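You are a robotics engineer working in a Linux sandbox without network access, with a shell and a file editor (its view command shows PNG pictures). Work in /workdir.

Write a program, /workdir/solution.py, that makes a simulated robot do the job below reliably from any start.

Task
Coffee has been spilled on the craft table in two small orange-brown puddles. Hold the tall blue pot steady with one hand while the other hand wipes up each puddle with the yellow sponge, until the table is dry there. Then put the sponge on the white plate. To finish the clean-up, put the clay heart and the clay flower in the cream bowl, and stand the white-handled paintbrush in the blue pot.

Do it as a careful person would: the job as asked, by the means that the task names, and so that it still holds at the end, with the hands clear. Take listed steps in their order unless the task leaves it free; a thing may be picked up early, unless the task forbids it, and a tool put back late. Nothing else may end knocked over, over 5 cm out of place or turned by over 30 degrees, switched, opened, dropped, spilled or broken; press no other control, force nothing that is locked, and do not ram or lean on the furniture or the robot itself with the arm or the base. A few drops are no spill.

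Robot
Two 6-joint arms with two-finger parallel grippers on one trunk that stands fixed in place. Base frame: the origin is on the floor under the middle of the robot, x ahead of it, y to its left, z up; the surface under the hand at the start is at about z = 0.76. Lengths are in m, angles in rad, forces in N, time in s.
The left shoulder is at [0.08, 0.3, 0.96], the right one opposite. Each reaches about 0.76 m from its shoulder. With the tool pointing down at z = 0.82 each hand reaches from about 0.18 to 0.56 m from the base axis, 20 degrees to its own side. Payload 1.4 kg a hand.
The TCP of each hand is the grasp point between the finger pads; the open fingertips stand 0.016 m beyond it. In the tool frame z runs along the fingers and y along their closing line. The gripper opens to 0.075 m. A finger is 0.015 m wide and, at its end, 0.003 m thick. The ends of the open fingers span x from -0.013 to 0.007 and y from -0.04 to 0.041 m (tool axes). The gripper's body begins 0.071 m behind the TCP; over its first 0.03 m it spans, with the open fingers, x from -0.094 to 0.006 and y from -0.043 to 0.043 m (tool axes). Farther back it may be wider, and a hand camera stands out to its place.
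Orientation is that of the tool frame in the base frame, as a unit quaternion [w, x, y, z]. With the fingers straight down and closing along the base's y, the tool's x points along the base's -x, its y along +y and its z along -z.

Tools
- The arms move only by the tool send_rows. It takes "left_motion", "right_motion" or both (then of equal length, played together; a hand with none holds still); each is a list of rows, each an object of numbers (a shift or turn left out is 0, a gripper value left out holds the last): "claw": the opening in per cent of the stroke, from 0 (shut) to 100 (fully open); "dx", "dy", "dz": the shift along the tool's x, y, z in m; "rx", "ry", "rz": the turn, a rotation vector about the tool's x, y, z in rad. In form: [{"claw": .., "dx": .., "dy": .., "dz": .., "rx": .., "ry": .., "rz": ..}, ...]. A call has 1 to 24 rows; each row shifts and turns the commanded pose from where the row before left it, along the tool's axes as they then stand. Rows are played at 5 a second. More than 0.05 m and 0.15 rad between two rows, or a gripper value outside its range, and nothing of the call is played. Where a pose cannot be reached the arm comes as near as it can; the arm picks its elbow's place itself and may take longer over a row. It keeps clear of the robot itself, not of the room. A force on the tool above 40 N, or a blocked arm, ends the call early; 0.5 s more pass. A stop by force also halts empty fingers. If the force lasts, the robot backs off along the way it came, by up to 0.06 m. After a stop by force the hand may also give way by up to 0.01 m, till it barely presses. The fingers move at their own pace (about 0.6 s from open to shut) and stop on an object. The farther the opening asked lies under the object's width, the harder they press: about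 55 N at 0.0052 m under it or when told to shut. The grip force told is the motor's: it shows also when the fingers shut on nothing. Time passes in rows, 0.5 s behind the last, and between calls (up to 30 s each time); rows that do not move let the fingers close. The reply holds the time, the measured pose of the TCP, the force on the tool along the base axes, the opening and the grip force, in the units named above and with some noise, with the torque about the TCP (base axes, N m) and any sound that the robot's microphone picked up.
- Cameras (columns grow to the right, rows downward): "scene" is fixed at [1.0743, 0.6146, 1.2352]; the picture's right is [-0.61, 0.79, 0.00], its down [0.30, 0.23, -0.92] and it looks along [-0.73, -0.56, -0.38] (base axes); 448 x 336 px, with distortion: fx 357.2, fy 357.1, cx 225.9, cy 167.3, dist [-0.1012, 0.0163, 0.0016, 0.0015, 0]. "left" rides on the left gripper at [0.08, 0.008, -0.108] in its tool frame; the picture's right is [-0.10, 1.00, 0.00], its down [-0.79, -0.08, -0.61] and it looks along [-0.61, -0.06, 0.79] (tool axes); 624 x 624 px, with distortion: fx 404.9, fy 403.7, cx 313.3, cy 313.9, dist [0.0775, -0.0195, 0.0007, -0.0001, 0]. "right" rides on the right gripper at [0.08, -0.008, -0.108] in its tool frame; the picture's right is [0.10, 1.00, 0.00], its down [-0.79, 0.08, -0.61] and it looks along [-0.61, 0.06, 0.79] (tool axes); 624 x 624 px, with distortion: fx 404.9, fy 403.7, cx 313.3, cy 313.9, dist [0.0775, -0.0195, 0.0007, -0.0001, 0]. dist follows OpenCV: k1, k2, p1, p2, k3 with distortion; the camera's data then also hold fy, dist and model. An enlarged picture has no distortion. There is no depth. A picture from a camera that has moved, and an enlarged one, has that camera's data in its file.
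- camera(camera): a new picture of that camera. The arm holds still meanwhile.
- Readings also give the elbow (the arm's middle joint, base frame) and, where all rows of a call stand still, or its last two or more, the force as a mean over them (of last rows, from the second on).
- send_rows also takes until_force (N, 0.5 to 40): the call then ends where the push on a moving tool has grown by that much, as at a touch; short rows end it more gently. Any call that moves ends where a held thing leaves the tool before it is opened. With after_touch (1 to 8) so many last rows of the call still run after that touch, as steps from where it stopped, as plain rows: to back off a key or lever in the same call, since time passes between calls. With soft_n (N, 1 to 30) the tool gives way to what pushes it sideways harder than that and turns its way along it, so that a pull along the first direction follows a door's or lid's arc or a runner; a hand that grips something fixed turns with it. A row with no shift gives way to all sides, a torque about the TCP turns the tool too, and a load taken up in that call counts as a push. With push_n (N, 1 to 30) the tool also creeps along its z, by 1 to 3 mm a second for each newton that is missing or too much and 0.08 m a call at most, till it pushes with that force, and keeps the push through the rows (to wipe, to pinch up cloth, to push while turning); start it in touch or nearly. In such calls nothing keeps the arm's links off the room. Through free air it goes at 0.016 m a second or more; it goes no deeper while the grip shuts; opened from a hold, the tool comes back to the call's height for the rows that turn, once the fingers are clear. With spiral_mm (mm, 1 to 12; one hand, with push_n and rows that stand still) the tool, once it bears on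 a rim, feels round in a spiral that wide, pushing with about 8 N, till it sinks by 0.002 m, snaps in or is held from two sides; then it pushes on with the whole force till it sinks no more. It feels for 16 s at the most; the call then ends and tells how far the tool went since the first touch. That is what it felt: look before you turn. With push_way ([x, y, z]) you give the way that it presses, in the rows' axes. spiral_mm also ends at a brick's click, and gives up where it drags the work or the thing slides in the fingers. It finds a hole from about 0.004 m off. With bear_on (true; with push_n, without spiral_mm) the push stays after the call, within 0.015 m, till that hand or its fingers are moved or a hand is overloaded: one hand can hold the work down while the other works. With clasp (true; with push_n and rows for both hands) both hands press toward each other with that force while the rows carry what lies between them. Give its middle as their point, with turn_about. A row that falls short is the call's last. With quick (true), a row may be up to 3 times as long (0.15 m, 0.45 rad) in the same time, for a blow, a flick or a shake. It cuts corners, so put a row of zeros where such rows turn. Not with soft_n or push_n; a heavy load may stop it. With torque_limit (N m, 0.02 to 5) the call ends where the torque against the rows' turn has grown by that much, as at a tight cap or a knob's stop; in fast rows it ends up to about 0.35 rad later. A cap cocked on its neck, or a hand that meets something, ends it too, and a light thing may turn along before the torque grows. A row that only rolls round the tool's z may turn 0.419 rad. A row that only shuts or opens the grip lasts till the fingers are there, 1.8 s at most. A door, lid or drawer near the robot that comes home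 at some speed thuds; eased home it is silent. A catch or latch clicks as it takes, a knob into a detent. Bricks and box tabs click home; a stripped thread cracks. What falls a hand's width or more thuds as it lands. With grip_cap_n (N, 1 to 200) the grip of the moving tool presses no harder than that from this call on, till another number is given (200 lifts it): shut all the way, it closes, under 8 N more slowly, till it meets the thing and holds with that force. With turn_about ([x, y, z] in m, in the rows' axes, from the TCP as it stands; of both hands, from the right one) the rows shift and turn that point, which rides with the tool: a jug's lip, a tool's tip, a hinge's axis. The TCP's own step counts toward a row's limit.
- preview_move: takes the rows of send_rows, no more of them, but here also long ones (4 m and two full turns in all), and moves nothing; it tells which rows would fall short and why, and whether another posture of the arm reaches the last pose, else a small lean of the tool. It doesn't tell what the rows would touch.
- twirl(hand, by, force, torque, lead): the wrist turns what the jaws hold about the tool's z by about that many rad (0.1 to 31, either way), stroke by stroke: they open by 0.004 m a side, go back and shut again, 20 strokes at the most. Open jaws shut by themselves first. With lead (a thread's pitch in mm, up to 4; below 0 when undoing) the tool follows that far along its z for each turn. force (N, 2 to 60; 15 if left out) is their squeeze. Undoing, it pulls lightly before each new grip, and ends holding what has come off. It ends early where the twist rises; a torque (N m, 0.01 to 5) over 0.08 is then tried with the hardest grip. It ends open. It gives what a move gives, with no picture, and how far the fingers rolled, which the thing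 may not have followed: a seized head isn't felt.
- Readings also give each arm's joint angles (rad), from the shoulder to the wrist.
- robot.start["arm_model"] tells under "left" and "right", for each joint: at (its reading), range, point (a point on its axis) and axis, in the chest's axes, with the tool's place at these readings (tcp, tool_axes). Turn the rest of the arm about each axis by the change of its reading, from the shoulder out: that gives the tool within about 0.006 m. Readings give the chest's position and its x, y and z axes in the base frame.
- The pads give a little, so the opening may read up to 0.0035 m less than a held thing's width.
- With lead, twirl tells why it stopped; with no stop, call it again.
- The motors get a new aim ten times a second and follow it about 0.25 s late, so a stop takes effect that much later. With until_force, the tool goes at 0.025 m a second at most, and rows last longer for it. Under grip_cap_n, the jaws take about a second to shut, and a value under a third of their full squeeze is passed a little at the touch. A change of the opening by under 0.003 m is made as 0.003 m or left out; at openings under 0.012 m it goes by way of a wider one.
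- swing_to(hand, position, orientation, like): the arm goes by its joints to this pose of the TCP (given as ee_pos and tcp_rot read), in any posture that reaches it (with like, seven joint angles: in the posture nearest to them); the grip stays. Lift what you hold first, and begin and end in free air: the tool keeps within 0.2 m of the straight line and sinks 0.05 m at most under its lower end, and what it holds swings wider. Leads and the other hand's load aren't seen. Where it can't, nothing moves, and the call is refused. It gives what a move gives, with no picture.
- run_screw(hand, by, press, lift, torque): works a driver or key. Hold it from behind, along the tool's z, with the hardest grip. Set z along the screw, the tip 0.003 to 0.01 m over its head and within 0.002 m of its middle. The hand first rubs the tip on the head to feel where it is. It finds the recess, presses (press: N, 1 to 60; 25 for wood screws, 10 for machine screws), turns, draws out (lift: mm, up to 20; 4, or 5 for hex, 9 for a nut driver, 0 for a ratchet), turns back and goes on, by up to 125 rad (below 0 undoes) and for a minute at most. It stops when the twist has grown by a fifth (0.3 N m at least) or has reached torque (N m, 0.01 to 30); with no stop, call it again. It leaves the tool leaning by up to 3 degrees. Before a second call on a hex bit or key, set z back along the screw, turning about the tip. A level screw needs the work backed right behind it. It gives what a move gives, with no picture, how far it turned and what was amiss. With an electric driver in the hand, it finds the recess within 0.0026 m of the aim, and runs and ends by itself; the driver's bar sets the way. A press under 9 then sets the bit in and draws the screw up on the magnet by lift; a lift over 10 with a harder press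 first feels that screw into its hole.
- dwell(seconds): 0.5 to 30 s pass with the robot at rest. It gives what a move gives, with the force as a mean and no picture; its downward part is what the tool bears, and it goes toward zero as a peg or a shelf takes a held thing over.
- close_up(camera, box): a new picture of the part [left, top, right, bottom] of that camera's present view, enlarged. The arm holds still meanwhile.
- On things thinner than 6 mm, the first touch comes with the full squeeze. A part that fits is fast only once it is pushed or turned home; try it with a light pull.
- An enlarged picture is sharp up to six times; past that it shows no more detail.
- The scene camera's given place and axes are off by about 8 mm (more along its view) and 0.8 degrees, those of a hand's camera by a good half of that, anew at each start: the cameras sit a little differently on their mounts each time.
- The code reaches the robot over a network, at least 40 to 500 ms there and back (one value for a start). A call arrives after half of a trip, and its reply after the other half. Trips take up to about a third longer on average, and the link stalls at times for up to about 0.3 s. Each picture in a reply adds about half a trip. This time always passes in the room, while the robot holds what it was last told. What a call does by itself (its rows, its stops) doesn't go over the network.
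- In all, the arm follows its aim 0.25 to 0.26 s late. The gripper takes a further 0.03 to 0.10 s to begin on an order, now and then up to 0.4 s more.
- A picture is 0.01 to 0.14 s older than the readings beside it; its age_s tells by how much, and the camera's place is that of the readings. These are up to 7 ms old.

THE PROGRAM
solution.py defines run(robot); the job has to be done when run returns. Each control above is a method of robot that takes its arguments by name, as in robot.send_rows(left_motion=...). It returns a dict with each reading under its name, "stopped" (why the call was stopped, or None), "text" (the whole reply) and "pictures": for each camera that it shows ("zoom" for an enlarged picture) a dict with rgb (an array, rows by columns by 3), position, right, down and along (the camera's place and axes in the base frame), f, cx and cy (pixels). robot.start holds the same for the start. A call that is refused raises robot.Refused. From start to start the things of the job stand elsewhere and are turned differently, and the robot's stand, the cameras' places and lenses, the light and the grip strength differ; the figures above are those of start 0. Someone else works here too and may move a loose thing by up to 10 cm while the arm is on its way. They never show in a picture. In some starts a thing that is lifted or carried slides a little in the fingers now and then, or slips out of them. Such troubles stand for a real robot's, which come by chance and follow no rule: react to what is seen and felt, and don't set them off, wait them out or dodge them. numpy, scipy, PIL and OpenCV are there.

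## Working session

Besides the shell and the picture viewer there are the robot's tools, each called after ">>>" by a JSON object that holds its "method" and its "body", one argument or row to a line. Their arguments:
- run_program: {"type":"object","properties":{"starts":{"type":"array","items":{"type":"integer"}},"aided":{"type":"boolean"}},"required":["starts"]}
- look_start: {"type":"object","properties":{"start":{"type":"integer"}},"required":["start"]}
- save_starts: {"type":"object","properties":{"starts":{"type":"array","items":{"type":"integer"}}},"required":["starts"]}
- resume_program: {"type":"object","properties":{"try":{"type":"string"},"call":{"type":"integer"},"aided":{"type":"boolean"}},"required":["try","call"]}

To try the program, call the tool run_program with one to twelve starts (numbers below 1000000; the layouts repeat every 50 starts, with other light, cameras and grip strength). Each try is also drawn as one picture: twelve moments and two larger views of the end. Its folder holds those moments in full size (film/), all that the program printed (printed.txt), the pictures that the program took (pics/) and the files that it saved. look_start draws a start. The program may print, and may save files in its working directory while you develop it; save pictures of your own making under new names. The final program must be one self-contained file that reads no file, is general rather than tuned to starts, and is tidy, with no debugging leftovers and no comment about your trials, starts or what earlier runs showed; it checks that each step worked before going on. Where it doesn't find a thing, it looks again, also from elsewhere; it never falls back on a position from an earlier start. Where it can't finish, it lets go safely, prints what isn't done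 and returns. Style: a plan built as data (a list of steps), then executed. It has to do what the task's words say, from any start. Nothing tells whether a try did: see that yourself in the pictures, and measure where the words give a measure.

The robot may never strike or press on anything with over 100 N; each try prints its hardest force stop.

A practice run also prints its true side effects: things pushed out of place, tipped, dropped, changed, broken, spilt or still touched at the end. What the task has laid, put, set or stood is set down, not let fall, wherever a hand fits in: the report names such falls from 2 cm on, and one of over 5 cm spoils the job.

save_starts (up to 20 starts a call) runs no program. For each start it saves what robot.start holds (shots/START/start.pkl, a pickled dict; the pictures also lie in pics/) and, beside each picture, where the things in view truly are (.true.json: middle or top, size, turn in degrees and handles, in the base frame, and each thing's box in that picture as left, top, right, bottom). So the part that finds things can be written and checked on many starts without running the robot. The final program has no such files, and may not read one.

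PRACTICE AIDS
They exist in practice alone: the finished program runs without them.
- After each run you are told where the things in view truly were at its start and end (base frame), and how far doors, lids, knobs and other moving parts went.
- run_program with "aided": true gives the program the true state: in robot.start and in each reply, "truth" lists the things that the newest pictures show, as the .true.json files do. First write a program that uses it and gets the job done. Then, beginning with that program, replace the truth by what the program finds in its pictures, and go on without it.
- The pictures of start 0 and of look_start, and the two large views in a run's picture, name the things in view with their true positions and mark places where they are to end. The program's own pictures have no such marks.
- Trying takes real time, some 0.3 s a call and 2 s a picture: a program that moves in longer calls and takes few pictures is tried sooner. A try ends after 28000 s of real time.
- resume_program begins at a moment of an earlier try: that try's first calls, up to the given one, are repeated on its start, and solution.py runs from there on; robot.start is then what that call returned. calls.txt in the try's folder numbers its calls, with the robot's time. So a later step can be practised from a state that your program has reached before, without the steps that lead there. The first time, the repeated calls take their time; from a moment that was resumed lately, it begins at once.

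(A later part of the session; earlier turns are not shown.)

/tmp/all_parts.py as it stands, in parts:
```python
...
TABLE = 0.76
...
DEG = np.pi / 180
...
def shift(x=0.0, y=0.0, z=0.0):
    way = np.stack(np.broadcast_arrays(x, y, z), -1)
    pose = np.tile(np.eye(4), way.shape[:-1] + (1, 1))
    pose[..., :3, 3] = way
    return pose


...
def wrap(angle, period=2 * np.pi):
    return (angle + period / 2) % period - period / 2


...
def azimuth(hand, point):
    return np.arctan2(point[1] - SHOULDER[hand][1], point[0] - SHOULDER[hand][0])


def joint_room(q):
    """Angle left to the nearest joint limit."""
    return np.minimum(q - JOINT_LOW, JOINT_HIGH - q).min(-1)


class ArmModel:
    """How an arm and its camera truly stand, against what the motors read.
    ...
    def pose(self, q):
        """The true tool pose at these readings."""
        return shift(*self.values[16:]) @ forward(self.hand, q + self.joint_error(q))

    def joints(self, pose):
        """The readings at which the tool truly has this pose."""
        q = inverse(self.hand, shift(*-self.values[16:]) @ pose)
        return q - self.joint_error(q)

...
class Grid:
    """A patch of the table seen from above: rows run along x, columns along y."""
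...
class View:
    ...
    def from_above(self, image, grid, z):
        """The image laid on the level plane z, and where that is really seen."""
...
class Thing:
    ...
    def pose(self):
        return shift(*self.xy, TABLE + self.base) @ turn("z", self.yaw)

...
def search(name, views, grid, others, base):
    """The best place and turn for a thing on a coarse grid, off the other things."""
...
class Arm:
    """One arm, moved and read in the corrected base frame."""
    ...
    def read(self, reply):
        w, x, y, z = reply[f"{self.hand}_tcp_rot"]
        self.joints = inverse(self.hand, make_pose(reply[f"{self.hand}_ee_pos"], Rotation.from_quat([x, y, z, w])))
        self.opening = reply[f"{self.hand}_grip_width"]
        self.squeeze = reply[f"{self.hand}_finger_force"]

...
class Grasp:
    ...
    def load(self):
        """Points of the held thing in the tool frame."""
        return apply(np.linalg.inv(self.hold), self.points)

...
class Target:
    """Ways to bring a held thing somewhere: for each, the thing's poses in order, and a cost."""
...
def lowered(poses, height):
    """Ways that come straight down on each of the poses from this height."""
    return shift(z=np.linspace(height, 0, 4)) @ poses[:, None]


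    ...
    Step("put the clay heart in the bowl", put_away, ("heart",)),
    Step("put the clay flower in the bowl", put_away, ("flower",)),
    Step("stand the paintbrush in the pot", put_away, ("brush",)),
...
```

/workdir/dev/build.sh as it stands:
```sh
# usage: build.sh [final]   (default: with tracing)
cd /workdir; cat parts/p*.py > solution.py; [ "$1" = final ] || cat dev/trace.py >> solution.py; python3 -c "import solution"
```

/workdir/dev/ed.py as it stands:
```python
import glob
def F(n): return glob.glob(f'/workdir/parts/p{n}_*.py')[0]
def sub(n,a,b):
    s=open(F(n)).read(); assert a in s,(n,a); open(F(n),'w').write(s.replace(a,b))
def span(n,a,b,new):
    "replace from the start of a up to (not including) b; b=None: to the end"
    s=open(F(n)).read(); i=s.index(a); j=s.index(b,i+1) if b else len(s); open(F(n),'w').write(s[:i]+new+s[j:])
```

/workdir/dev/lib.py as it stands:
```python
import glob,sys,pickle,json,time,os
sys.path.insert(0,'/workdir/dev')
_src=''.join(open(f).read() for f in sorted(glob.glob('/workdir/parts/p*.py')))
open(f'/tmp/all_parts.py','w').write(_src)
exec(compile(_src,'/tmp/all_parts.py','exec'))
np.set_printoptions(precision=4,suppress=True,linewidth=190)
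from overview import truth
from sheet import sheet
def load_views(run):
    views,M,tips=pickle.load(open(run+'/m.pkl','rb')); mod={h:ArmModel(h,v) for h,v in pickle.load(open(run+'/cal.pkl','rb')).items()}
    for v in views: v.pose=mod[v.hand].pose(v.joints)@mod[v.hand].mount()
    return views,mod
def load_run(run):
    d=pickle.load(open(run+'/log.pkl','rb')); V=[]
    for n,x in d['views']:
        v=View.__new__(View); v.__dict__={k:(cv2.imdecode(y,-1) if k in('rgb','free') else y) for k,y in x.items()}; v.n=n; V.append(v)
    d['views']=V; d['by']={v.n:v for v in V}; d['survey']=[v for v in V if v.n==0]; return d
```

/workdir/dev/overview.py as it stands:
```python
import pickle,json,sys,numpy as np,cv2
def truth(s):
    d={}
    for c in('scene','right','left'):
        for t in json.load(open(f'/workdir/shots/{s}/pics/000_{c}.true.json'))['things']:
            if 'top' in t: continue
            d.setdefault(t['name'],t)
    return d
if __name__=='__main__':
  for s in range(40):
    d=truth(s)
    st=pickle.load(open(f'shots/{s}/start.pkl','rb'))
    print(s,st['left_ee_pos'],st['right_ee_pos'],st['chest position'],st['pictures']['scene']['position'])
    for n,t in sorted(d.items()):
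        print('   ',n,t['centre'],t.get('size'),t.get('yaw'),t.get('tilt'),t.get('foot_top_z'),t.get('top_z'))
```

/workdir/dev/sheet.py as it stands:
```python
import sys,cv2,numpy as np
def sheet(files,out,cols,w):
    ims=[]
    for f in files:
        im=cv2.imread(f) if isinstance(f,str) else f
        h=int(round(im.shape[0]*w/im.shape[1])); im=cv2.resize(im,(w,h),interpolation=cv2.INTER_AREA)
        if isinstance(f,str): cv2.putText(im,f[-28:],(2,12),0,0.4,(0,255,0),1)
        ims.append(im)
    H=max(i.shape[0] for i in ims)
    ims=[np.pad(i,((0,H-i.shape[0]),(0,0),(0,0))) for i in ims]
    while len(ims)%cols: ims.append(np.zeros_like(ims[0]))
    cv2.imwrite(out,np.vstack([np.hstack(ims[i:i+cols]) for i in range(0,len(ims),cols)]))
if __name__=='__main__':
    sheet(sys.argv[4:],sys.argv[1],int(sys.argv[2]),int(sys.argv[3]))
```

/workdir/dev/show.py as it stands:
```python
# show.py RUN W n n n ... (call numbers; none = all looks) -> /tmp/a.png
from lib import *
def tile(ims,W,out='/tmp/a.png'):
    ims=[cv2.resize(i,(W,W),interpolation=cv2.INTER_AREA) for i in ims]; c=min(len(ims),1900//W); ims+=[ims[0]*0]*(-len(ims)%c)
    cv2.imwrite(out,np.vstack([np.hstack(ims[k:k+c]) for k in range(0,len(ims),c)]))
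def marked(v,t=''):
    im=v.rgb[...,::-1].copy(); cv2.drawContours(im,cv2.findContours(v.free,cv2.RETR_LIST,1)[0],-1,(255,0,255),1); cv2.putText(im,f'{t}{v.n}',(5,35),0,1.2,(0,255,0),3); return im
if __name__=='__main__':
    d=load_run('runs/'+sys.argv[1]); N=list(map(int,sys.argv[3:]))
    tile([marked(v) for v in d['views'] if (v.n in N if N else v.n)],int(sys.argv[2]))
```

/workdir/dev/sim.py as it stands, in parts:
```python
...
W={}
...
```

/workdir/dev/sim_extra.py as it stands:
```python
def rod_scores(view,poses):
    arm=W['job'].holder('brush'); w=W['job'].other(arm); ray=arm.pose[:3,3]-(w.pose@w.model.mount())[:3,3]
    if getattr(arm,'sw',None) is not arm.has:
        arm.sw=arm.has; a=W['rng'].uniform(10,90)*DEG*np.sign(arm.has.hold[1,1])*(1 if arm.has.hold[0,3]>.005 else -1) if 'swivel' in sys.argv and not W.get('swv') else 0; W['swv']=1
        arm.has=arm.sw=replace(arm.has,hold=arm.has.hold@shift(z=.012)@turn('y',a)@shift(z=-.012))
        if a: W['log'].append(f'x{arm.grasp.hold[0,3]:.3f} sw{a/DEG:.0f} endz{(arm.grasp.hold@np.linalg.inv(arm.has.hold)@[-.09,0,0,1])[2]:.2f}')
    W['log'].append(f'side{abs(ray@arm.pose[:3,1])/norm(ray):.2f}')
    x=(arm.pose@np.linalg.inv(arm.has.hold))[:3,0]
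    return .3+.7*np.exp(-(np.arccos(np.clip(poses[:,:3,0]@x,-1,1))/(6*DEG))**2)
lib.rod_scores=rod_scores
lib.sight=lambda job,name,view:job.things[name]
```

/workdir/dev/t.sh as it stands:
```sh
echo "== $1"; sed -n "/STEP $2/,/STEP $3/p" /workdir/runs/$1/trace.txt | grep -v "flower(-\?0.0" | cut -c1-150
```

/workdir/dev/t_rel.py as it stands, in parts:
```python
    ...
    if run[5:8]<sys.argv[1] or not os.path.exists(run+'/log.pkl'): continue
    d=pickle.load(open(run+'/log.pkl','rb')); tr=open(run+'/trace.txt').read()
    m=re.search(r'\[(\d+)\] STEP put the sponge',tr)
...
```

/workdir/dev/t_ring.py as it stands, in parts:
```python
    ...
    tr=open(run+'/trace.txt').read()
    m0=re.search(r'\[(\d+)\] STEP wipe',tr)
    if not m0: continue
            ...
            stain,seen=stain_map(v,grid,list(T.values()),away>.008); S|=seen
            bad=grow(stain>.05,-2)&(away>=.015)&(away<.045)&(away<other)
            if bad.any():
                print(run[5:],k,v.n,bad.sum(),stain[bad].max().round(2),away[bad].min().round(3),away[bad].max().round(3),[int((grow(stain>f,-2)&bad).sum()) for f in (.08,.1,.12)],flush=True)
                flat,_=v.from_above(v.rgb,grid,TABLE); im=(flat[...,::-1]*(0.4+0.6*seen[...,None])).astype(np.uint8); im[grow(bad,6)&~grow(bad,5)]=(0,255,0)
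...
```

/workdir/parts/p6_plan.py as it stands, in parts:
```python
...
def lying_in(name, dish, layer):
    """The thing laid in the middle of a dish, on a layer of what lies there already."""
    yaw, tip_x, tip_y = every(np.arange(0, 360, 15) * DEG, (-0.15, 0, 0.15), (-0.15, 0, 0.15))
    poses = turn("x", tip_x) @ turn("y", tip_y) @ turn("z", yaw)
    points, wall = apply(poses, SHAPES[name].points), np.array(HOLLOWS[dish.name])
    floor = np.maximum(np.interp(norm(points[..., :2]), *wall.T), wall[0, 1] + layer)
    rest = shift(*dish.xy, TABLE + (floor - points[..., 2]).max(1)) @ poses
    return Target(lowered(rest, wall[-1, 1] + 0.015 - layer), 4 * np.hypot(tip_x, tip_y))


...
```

View /tmp/a.png

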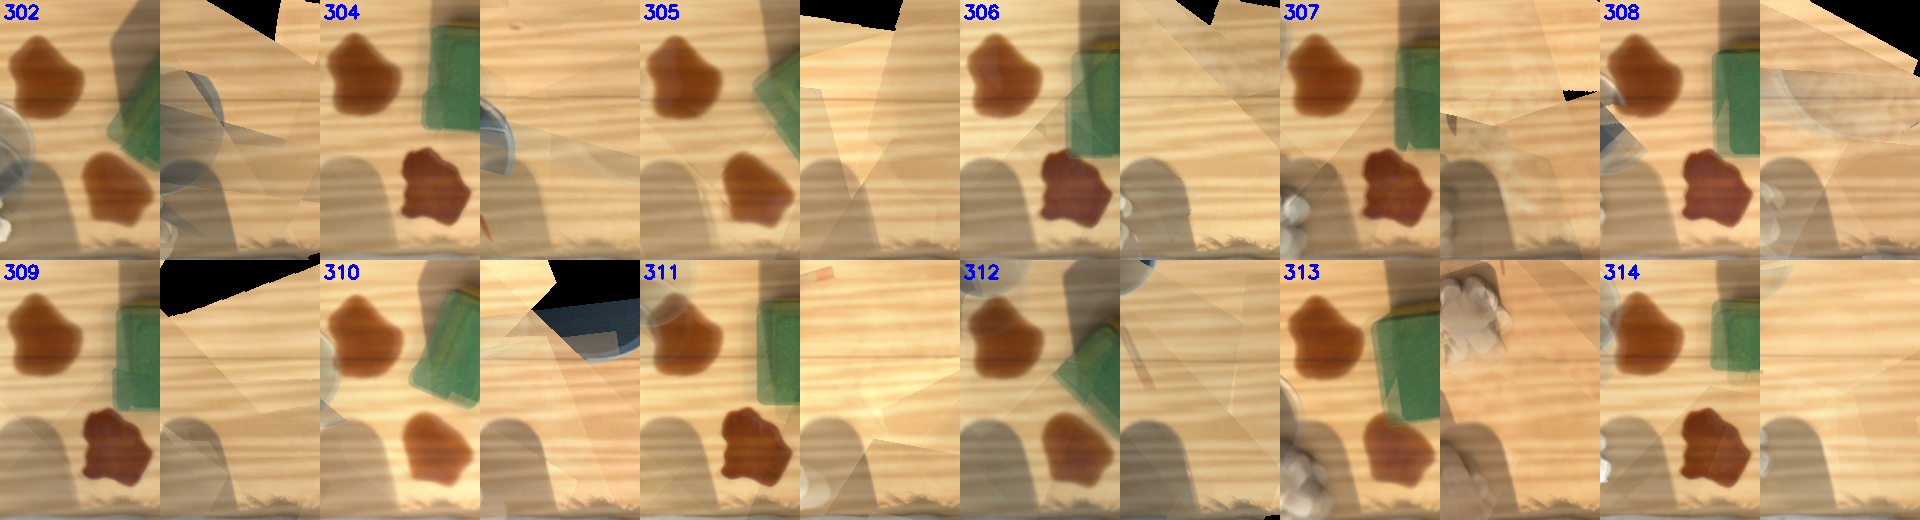

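View /workdir/runs/040_start306/film.png

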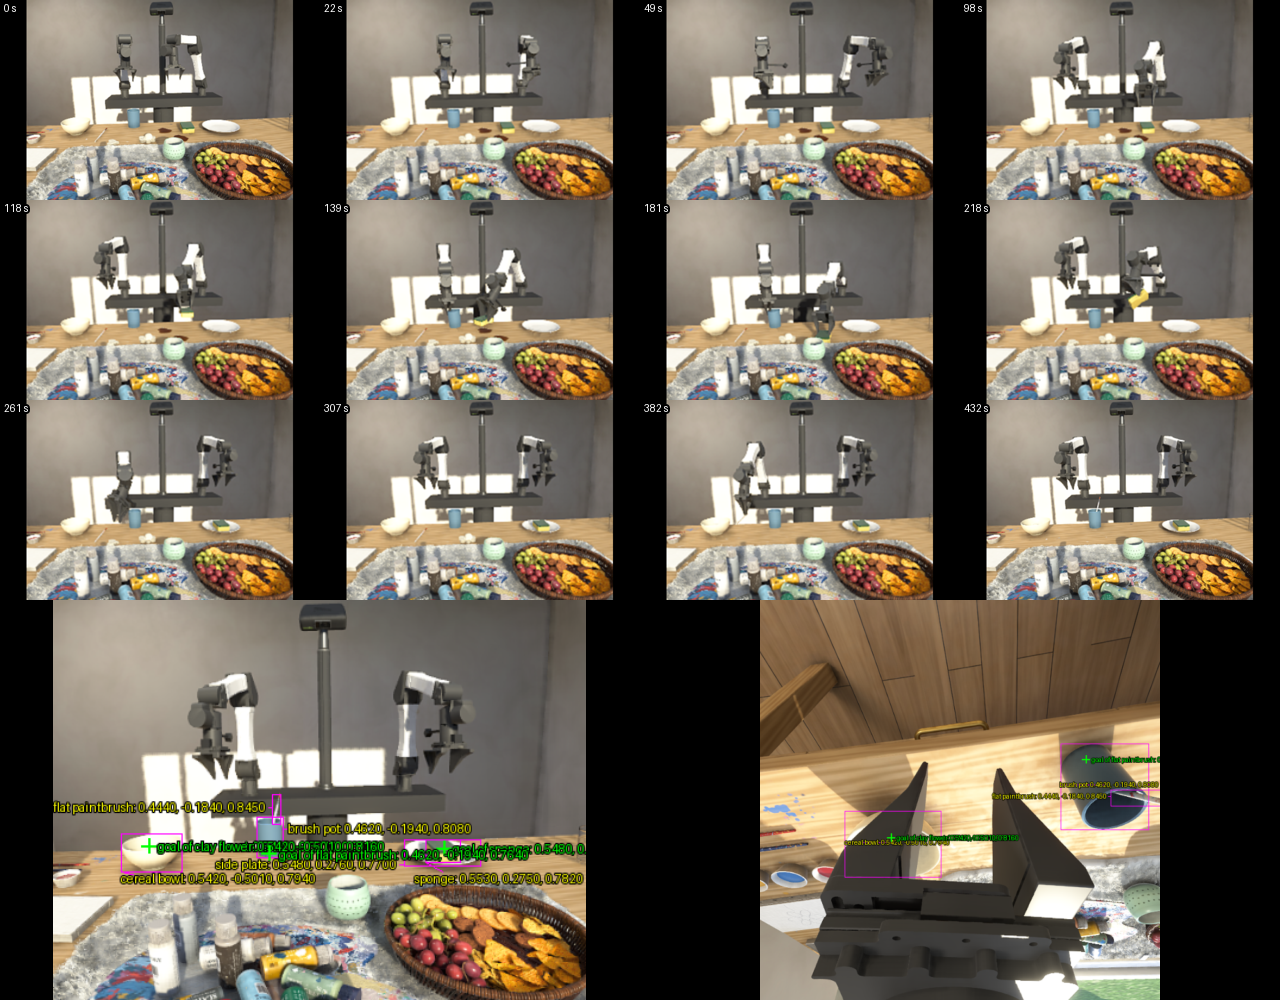

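```bash
cd /workdir && python dev/t_rel.py 040 | tail -2; cat > /tmp/t.py <<'E'
import sys,re; sys.path.insert(0,'dev')
from lib import *
ims=[]
for r in (304,311,312):
  run=f'runs/040_start{r}'
  d=load_run(run); P=np.vstack(d['puddles'][:2]); c=(P.min(0)+P.max(0))/2; g=Grid(c-(.17,.12),c+(.0099,.0399),.001)
  n=int(re.search(r'\[(\d+)\] STEP wipe',open(run+'/trace.txt').read())[1])
  for v in d['views']:
    flat,seen=v.from_above(v.rgb,g,TABLE)
    if v.n>n and seen[50:90,50:100].mean()>0.5:
        im=(flat[...,::-1]*seen[...,None]).astype(np.uint8)[:180,:160].copy(); cv2.putText(im,f'{r} {v.n}{(v.hand or "s")[0]}',(3,18),0,.6,(255,0,0),2); ims.append(im)
d=load_run('runs/040_start306')
for n,(_,_,rep) in enumerate(d['log'],1):
    for t in rep.get('truth') or []:
        if isinstance(t,dict) and t['name']=='clay flower' and n>145: last=(n,t['centre'])
print(last)
ims+=[ims[0]*0]*(-len(ims)%10)
cv2.imwrite('/tmp/a.png',np.vstack([np.hstack(ims[k:k+10]) for k in range(0,len(ims),10)]))
E
python /tmp/t.py; sh dev/t.sh 040_start304 "put the sponge" "put the clay heart"
```

```text
040_start311 lat 0.9 tip [24, 24, 31] bank 0.3 moves [[0.0, -1.0, -1.0], [0.0, 1.0, 0.0], [0.0, -1.0, 0.0]]
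040_start304 lat -2.6 tip [21, 21, 26] bank 0.0 moves [[0.0, 0.0, -1.0], [0.0, 0.0, 0.0], [5.0, 0.0, 9.0]]
(184, [0.544, -0.506, 0.798])
== 040_start304
[84] STEP put the sponge on the plate
[89]    see plate(0.463,0.307,0) s0.81 v0.29
[91]    see plate(0.463,0.304,0) s0.80 v0.29
[93]    see plate(0.462,0.304,0) s0.74 v0.29
[94]      slide miss [1.1 0.4 0.2]
[95]    inhand sponge [-2.  0.  3.] tilt None 0 w 0.0426 at [0.466 0.311 0.783]
[95]      slide miss [ 0.7 -0.2  2.8]
[96]      slide miss [ 2.  -0.4  4.9]
[98]      slide miss [-0.3 -0.2 -1.1]
[101]    TRUTH moved sponge [0.467 0.311 0.782] [0.472 0.311 0.791] None None
[103]    TRUTH moved sponge [0.47  0.311 0.791] [0.484 0.313 0.782] None None
[104]    see plate(0.463,0.311,0) s0.76 v0.80
[104]    see plate(0.418,0.303,0) s0.30 v0.80
[104]    see sponge(0.482,0.315,111) s1.08 v0.98
[104] STEP put the clay heart in the bowl
```

View /tmp/a.png

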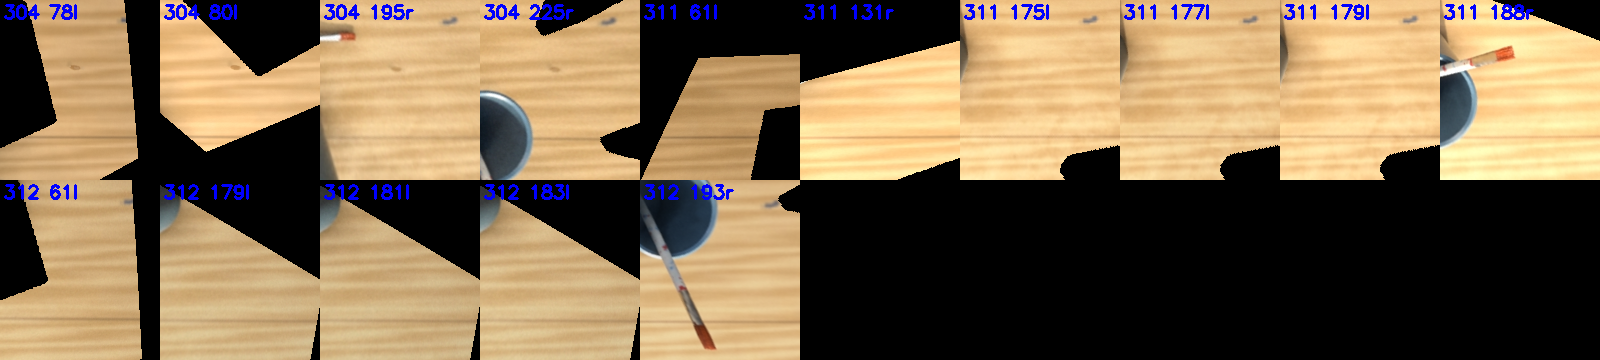

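```bash
cd /workdir && cat > dev/t_rel2.py <<'E'
import sys; sys.path.insert(0,'dev')
from lib import *
import re
for run in sorted(glob.glob('runs/0*')):
    if run[5:8]<sys.argv[1] or not os.path.exists(run+'/log.pkl'): continue
    d=pickle.load(open(run+'/log.pkl','rb')); tr=open(run+'/trace.txt').read()
    m=re.search(r'\[(\d+)\] STEP put the sponge',tr)
    h='left'; a=Arm.__new__(Arm); a.hand=h; a.model=ArmModel(h,d['cal'][h])
    N=next((n for n,(name,kw,rep) in enumerate(d['log'],1) if n>int(m[1]) and 'claw' in kw.get('left_motion',[{}])[0]),None)
    out=[]
    for n in range(N-1,N+4):
        rep=d['log'][n-1][2]; s=[t['centre'] for t in rep.get('truth') or [] if isinstance(t,dict) and t['name']=='sponge']
        a.read(rep); p=a.pose@shift(z=.016)
        if n==N-1: p0=p; y=p[:3,1]; s0=np.array(s[0]); w0=a.opening; off=(s0-p[:3,3])@y
        out.append(f"({(p-p0)[:3,3]@y*1e3:4.1f} z{(p[2,3]-TABLE)*1e3:.0f} s{(np.array(s[0])-s0)@y*1e3 if s else 99:.0f},{(s[0][2]-s0[2])*1e3 if s else 99:.0f})")
    print(run[5:],f'w{w0*1e3:.1f} off{off*1e3:.1f} ydir{np.degrees(np.arctan2(y[1],y[0])-azimuth(h,p0[:3,3])):.0f} tilt{np.degrees(np.arccos(-p0[2,2])):.0f}',*out[1:])
E
python dev/t_rel2.py 039; python dev/show.py 040_start304 400 93 104; ls runs/040_start304/pics | sed -n 1,5p; sed -n 93,104p runs/040_start304/calls.txt | cut -c1-200
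```

```text
039_start278 w46.4 off-0.4 ydir23 tilt40 ( 0.3 z23 s-0,-1) ( 1.0 z24 s-0,-1) (-0.6 z53 s-0,-1) ( 0.9 z59 s-0,-1)
039_start282 w44.9 off-2.0 ydir94 tilt36 (-0.2 z21 s0,-1) ( 0.8 z21 s0,-1) (-0.3 z55 s0,-1) ( 0.4 z54 s0,-1)
039_start283 w47.3 off-1.7 ydir86 tilt46 ( 0.1 z24 s0,-1) ( 2.1 z31 s0,-1) (-1.2 z58 s0,-1) (-0.1 z55 s0,-1)
039_start284 w48.2 off0.3 ydir75 tilt25 ( 0.1 z19 s1,-1) (-0.5 z27 s1,-1) (-0.8 z51 s1,-1) (-0.9 z52 s1,-1)
039_start285 w47.9 off0.9 ydir78 tilt36 (-0.0 z19 s0,-1) (-1.4 z23 s0,-1) ( 0.5 z54 s0,-1) (-0.9 z51 s0,-1)
039_start286 w46.4 off1.9 ydir76 tilt35 ( 0.2 z20 s-0,-1) (-0.4 z28 s-0,-1) ( 0.7 z52 s-0,-1) (-0.0 z55 s-0,-1)
039_start287 w46.0 off0.4 ydir74 tilt36 (-0.0 z21 s0,-1) (-0.7 z22 s0,-1) (-1.3 z52 s0,-1) (-0.7 z52 s0,-1)
039_start289 w40.9 off-0.6 ydir33 tilt47 (-0.4 z25 s-0,-1) (-2.2 z32 s-0,-1) ( 0.5 z60 s-0,-1) (-1.5 z57 s-0,-1)
039_start300 w46.7 off0.1 ydir13 tilt31 ( 0.7 z20 s0,0) (-3.8 z23 s0,0) (-1.3 z54 s0,0) (-3.9 z54 s0,0)
039_start301 w46.2 off-1.0 ydir81 tilt46 ( 0.1 z25 s0,-2) ( 0.3 z33 s0,-2) ( 0.1 z58 s0,-2) (-0.2 z57 s0,-2)
039_start302 w46.0 off0.1 ydir84 tilt31 (-0.3 z19 s-0,-1) (-0.8 z26 s-0,-1) (-0.6 z51 s-0,-1) (-0.8 z53 s-0,-1)
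039_start303 w43.4 off0.9 ydir84 tilt25 ( 0.3 z18 s0,-1) ( 1.1 z24 s0,-1) ( 0.6 z51 s0,-1) (-0.1 z51 s0,-1)
040_start302 w43.0 off2.4 ydir25 tilt31 ( 0.3 z22 s-0,-1) (-3.0 z26 s-0,-1) (-1.2 z52 s-0,-1) (-4.4 z54 s-0,-1)
040_start304 w42.6 off0.5 ydir14 tilt35 ( 0.6 z21 s-0,-1) (-2.0 z26 s-0,-1) (-3.0 z51 s5,8) (-5.3 z52 s3,8)
040_start305 w44.5 off-2.5 ydir90 tilt41 (-0.2 z25 s1,-1) ( 0.3 z32 s-0,-1) ( 0.4 z57 s1,-1) (-1.1 z56 s1,-1)
040_start306 w49.9 off-3.2 ydir93 tilt46 ( 0.1 z21 s0,0) ( 0.0 z26 s0,0) ( 0.2 z54 s0,0) ( 0.5 z54 s0,0)
040_start307 w46.2 off-3.3 ydir85 tilt35 ( 0.5 z23 s0,-2) ( 0.4 z31 s0,-2) ( 0.7 z58 s0,-2) ( 0.8 z56 s0,-2)
040_start308 w46.8 off-2.7 ydir77 tilt45 ( 0.4 z25 s-0,-3) (-1.1 z32 s-0,-3) ( 1.2 z59 s-0,-3) (-1.3 z57 s-0,-3)
040_start309 w45.5 off-2.8 ydir84 tilt41 ( 0.3 z21 s-0,-1) (-0.6 z28 s-0,-1) (-0.2 z55 s-0,-1) ( 2.0 z57 s-0,-1)
040_start310 w45.2 off-1.5 ydir32 tilt40 (-0.6 z24 s1,-2) (-2.3 z31 s1,-2) (-0.2 z59 s1,-2) (-1.1 z59 s1,-2)
040_start311 w46.5 off-1.0 ydir87 tilt35 (-0.0 z24 s-1,-1) ( 0.9 z31 s-0,-1) ( 1.2 z56 s-1,-1) ( 0.1 z55 s-1,-1)
040_start312 w48.2 off-2.7 ydir80 tilt46 ( 0.2 z21 s1,-1) (-0.3 z28 s1,-1) ( 0.6 z52 s1,-1) ( 0.0 z54 s1,-1)
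040_start313 w48.5 off-4.8 ydir72 tilt46 (-1.1 z25 s1,-1) (-2.3 z32 s1,-1) ( 0.1 z57 s1,-1) (-0.0 z55 s1,-1)
040_start314 w46.7 off-1.7 ydir25 tilt25 (-0.1 z19 s0,-1) (-4.7 z20 s0,-1) (-1.7 z51 s0,-1) (-2.9 z51 s0,-1)
000_left.json
000_left.png
000_right.json
000_right.png
000_scene.json
93 272.9 s camera
94 274.7 s send_rows
95 275.9 s send_rows
96 277.2 s send_rows
97 278.5 s send_rows
98 279.7 s send_rows
99 281.3 s send_rows
100 282.7 s send_rows
101 284.4 s send_rows
102 285.6 s send_rows
103 289.5 s send_rows
104 290.0 s camera
```

```bash
cd /workdir && cat dev/sim.py | head -120; sed -e 's/bad=grow(stain>.05,-2)&(away>=.015)&/bad=grow(stain>.04,-1)\&/' -e 's/\[int((grow(stain>f,-2)&bad).sum()) for f in (.08,.1,.12)\]/[int((grow(stain>f,-1)\&bad).sum()) for f in (.05,.06,.08)],int((grow(stain>.05,-2)\&bad).sum())/' dev/t_ring.py > dev/t_ring2.py; timeout 570 python dev/t_ring2.py 027
```

```text
# kinematic dry run of the whole PLAN with perfect perception: sim.py SEED COUNT [moved] | sim.py one LAYOUT SEED [moved]
import lib
from t_plan import *
import io,contextlib,traceback
CALS=pickle.load(open('dev/cals.pkl','rb'))
W={}
def true_things(job,skip=()): return [t for n,t in W['true'].items() if n not in skip and not(job.holder(n) and n not in('pot','bowl'))]
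def drive(s,path):
    path=np.array(path); job=W['job']; W['calls']+=1+len(path)//24
    lim=np.minimum(path-JOINT_LOW+[0,0,.3,0,0,0],JOINT_HIGH-path).min()
    if lim<0: print('!limit',s.hand,round(lim,3),traceback.extract_stack()[-3].name)
    o=job.other(s); B=arm_balls(s.hand,s.model.pose(path),s.balls)
    g=gap_to_balls(B,arm_balls(o.hand,o.pose,o.balls)).min()
    if g<.012: print('!arms',round(g,3),traceback.extract_stack()[-3].name)
    s.joints=s.aim=path[-1]
def grip(s,opening,force=200):
    job=W['job']; W['calls']+=1
    if opening==0 and traceback.extract_stack()[-2].name=='close_on':
        s.opening=W['grasp'].width-(.012 if W['grasp'].name=='sponge' else 0); s.squeeze=10; s.has=W['grasp']
    else:
        s.opening=opening; s.squeeze=0
        if getattr(s,'has',None):
            g,s.grasp=s.grasp,s.has; W['true'][s.has.name]=noisy(s.held); s.grasp=g; s.has=None
def noisy(t,k=1): return replace(t,xy=t.xy+W['rng'].normal(0,.002*k,2),yaw=t.yaw+W['rng'].normal(0,.015) if SHAPES[t.name].period else 0.)
_co=lib.close_on
def close_on(job,arm,g):
    W['grasp']=g; W['log'].append(f'{g.name[:2]}{arm.hand[0].upper()}{np.degrees(np.arcsin(-g.hold[2,0])):.0f}'); _co(job,arm,g)
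def someone(job,name):
    if W['moved']!=name: return
    W['moved']=None; rng=W['rng']
    near=[n for n,t in W['true'].items() if n in job.things and not job.holder(n) and norm(t.xy-W['true'][name].xy)<.2]
    name=name if rng.random()<.6 else rng.choice(near); t=W['true'][name]
    for k in range(100):
        d=heading(rng.uniform(0,7))*rng.uniform(.05,.1); P=shift(*np.outer(d,np.linspace(.3,1,5)))@t.pose; pts=apply(P[-1],SHAPES[name].points)
        UNDER={'brush':.025,'heart':.022,'flower':.018}
        def allowed(o): return UNDER.get(name,0) if o.name=='bowl' else UNDER.get(o.name,0) if name=='bowl' else 0
        if 'under' in sys.argv and k<95 and gap_of_thing(name,P[-1],job.besides(name))>0: continue
        if min((gap_of_thing(name,P,[o]).min() if name!='bowl' else min(gap_of_thing(o.name,o.pose,[replace(t,xy=p[:2,3])]) for p in P))+allowed(o) for o in job.besides(name))>.003 and pts[:,0].min()>job.bare[0] and pts[:,0].max()<job.bare[1]+.01:
            W['true'][name]=replace(t,xy=t.xy+d); W['log'].append(f'<{name} {t.xy.round(2)}>{(t.xy+d).round(2)}>'); return
def confirm(job,name,view):
    someone(job,name); t=W['true'][name]
    if norm(t.xy-job.things[name].xy)>.02: job.lose(t); raise Trouble('~moved')
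    job.things[name]=replace(noisy(t),contents=job.things[name].contents); return job.things[name]
def seek(job,g):
    lib.look_at(job,disc(g.xy,SHAPES[g.name].size+.025,TABLE+SHAPES[g.name].level),job.free_arms(),g.name); return replace(noisy(W['true'][g.name]),contents=g.contents)
def wet_points(job,p,f): lib.look_at(job,at_height(p[::25],TABLE),job.free_arms()); return []
def lies_in_place(job,name,**k):
    place=job.things[DESTINATION[name]]
    if not(name in job.lost and norm(job.things[name].xy-place.xy)<SHAPES[place.name].size+.01): return False
    if name=='brush': place.contents=(STANDING_BRUSH,)
    lib.look_at(job,disc(place.xy,.07,TABLE+.16) if name=='brush' else disc(place.xy,.05,TABLE+.03),job.free_arms(),'pot' if name=='brush' else None); return True
def survey(job):
    job.things={n:noisy(t,1.5) for n,t in W['true'].items()}; job.homes={n:t.xy for n,t in job.things.items()}
    for a in job.arms.values(): put(a,list(survey_poses(a.hand))[-1])
_push=lib.push
def push(job,arm,t,way): W['log'].append('push'); _push(job,arm,t,way); W['true'][t.name]=noisy(job.things[t.name],2)
def look(job,arm): W['calls']+=1
Arm.drive=drive; Arm.grip=grip
for f in(close_on,confirm,seek,wet_points,lies_in_place,push,look): setattr(lib,f.__name__,f)
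if os.path.exists('dev/sim_extra.py'): exec(open('dev/sim_extra.py').read())
def dry(s,seed,moved,verbose=False):
    rng=np.random.default_rng([s,seed]); job=make_job(s); job.robot.Refused=KeyboardInterrupt; job.robot.dwell=lambda **k:None
    cal=CALS[rng.integers(len(CALS))][1]
    for a in job.arms.values(): a.model=ArmModel(a.hand,cal[a.hand]); a.read=lambda r:None
    job.puddles=[p+rng.normal(0,.003,2) for p in job.puddles][::rng.choice([-1,1])]
    W.update(swv=0,job=job,rng=rng,true=dict(job.things),log=[],calls=28,moved=rng.choice(['heart','flower','brush','bowl'] if 'under' in sys.argv else list(SHAPES)) if moved else None)
    buf=io.StringIO(); t0=time.process_time(); undone=[]
    with contextlib.redirect_stdout(sys.stdout if verbose else buf):
        survey(job)
        for step in PLAN[2:]:
            if step.needs in undone or not carry_out(job,step): undone.append(step.text); carry_out(job,AFTER_FAILURE)
    msgs=Counter(l for l in buf.getvalue().split('\n') if l and '~moved' not in l)
    print(s,seed,'FAIL' if undone else 'ok',W['calls'],f'{time.process_time()-t0:.0f}s',*W['log'],dict(msgs) or '',flush=True); return job
if __name__=='__main__':
    moved='moved' in sys.argv
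    if sys.argv[1]=='one': dry(int(sys.argv[2]),int(sys.argv[3]),moved,True)
    else:
        for k in range(int(sys.argv[2])): dry(k%40,int(sys.argv[1])+k//40,moved)
028_start155 0 64 2 0.05 0.044 0.044 [0, 0, 0] 0
028_start155 1 76 3 0.05 0.029 0.029 [0, 0, 0] 0
033_start202 0 62 13 0.08 0.001 0.031 [2, 0, 0] 0
033_start202 1 75 22 0.07 0.022 0.045 [2, 0, 0] 0
034_start209 0 64 49 0.06 0.001 0.03 [4, 0, 0] 0
035_start229 0 71 142 0.18 0.001 0.012 [136, 132, 119] 91
036_start237 0 72 69 0.15 0.0 0.009 [64, 57, 40] 9
036_start237 0 74 477 0.18 0.0 0.007 [459, 442, 417] 347
039_start302 0 111 112 0.16 0.021 0.029 [104, 94, 77] 53
040_start304 1 78 1 0.06 0.011 0.011 [0, 0, 0] 0
040_start304 1 80 5 0.06 0.011 0.011 [3, 0, 0] 0
288 [0.6295 0.6867 0.8085 0.8753 0.9344]
```

View /tmp/a.png

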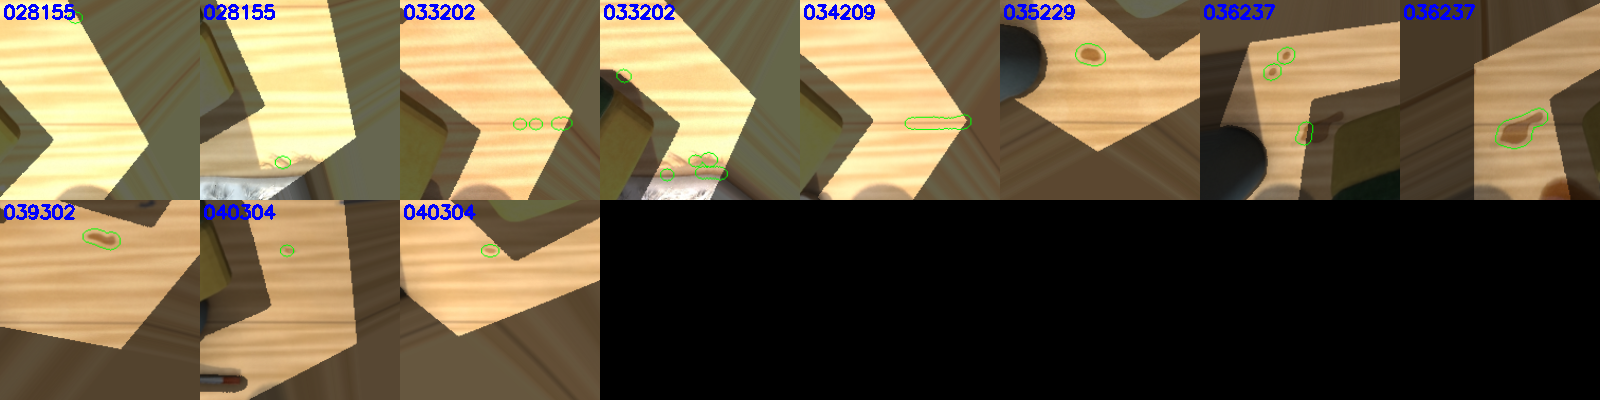

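```bash
cd /workdir && python - <<'E'
import sys; sys.path.insert(0,'dev')
from ed import *
sub(6,'''    return Target(lowered(rest, wall[-1, 1] + 0.015 - layer), 4 * np.hypot(tip_x, tip_y))''',
'''    crosswise = (name == "sponge") * abs(np.sin(yaw))       # rising fingers drift along the arm, against its side
    return Target(lowered(rest, wall[-1, 1] + 0.015 - layer), 4 * np.hypot(tip_x, tip_y) + 0.4 * crosswise)''')
E
ls dev/sim_extra.py 2>/dev/null && cp dev/sim_extra.py /tmp/sim_extra.bak; cat >> dev/sim_extra.py <<'E'
_sd=lib.set_down
def set_down(job,arm,way,*a):
    if arm.grasp.name=='sponge': y=way[-1][:3,1]; W['log'].append(f'Y{abs(wrap(np.arctan2(y[1],y[0])-azimuth(arm.hand,way[-1][:3,3]),np.pi))/DEG:.0f}r{joint_room(arm.model.joints(way)).min():.2f}')
    _sd(job,arm,way,*a)
lib.set_down=set_down
E
export OMP_NUM_THREADS=1 OPENBLAS_NUM_THREADS=1; timeout 550 python dev/sim.py 71 40
```

```text
dev/sim_extra.py
0 71 ok 175 9s spL35 poR5 Y88r0.63 heR20 flR30 brR25 side0.75 
1 71 ok 179 6s spL45 poR10 Y81r1.08 heR40 flR25 brR30 side0.84 
2 71 ok 177 9s spL35 poR10 Y84r0.95 heR25 flR15 brR-5 side0.84 
3 71 ok 178 8s spL30 poR20 Y83r0.73 heR15 flR25 brR30 side0.79 
4 71 ok 206 9s spL35 poR5 Y88r0.83 heR35 flR30 brR30 brL0 side0.87 
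5 71 ok 182 6s spL40 poR10 Y89r0.69 heR30 flR35 brR10 side0.90 
6 71 ok 180 6s spL45 poR10 Y87r0.98 heR40 flR30 brR25 side0.91 
7 71 ok 180 9s spL35 poR10 Y86r0.96 heR25 flR40 brR0 side0.89 
8 71 ok 178 8s spL45 poR15 Y77r1.10 heR40 flR40 brR10 side0.90 
9 71 ok 180 7s spL35 poR15 Y84r0.94 heR25 flR25 brR0 side0.95 
10 71 ok 183 8s spL35 poR5 Y76r1.11 heR35 flR30 brR0 side0.85 
11 71 ok 179 16s spL35 poR-10 Y87r0.68 heR20 flR25 brR30 side0.47 
12 71 ok 184 10s spL45 poR-10 Y80r0.73 heR30 flR40 brR0 side0.94 
13 71 ok 181 6s spL45 poR15 Y72r0.80 heR40 flR40 brR40 side0.76 
14 71 ok 181 10s spL30 poR0 Y84r0.96 heR35 flR25 brR-5 side0.95 
15 71 ok 188 7s spL45 poR-10 Y85r0.70 heR40 flR45 brR0 side0.85 
16 71 ok 199 13s spL45 poR30 Y82r0.93 heR45 poR30 flR40 brR0 side0.96 
17 71 ok 183 10s spL35 poR5 Y86r0.74 heR35 flR25 brR0 side0.94 
18 71 ok 175 8s spL35 poR20 Y75r1.18 heR35 flR35 brR-5 side0.86 
19 71 ok 178 7s spL40 poR10 Y83r0.69 heR30 flR35 brR45 side0.85 
20 71 ok 185 11s spL30 poR5 Y84r0.57 heR20 flR15 brR-20 side0.99 
21 71 ok 197 19s spL35 poR20 Y72r0.58 heR40 push flR45 brR0 side0.95 
22 71 ok 194 10s spL45 poR25 Y88r0.80 heR40 push flR40 brR-5 side0.96 
23 71 ok 180 9s spL45 poR15 Y76r0.71 heR30 flR30 brR30 side0.50 
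24 71 ok 180 7s spL45 poR15 Y87r0.90 heR40 flR30 brR10 side0.77 
25 71 ok 179 9s spL35 poR10 Y72r0.97 heR35 flR35 brR30 side0.63 
26 71 ok 179 7s spL25 poR10 Y80r1.12 heR20 flR25 brR-5 side0.94 
27 71 ok 180 7s spL40 poR5 Y87r1.07 heR30 flR25 brR35 side0.82 
28 71 ok 196 17s spL40 poR15 Y83r1.11 heR25 push flR20 brR5 side0.93 
29 71 ok 182 7s spL40 poR10 Y78r0.87 heR40 flR40 brR10 side0.81 
30 71 ok 178 10s spL40 poR15 Y85r1.19 heR25 flR30 brR0 side0.98 
31 71 ok 181 7s spL40 poR15 Y69r1.10 heR40 flR30 brR35 side0.64 
32 71 ok 178 8s spL35 poR15 Y86r1.07 heR25 flR35 brR-5 side0.99 
33 71 ok 185 6s spL45 poR30 Y86r1.00 heR45 flR45 brR-5 side0.98 
34 71 ok 178 10s spL30 poR-10 Y75r1.10 heR15 flR25 brR-25 side0.99 
35 71 ok 180 8s spL40 poR10 Y78r1.04 heR30 flR45 brR25 side0.85 
36 71 ok 179 9s spL40 poR10 Y76r1.02 heR25 flR30 brR10 side0.95 
37 71 ok 183 9s spL35 poR20 Y74r0.95 heR35 flR35 brR15 side0.81 
38 71 ok 208 8s spL45 poR25 Y77r1.16 heR45 flR40 brR30 brR0 side0.93 
39 71 ok 182 10s spL40 poR5 Y78r0.70 heR25 flR40 brR-5 side0.98 
```

```bash
cd /workdir && sh dev/build.sh
```

```text
(no output)
```

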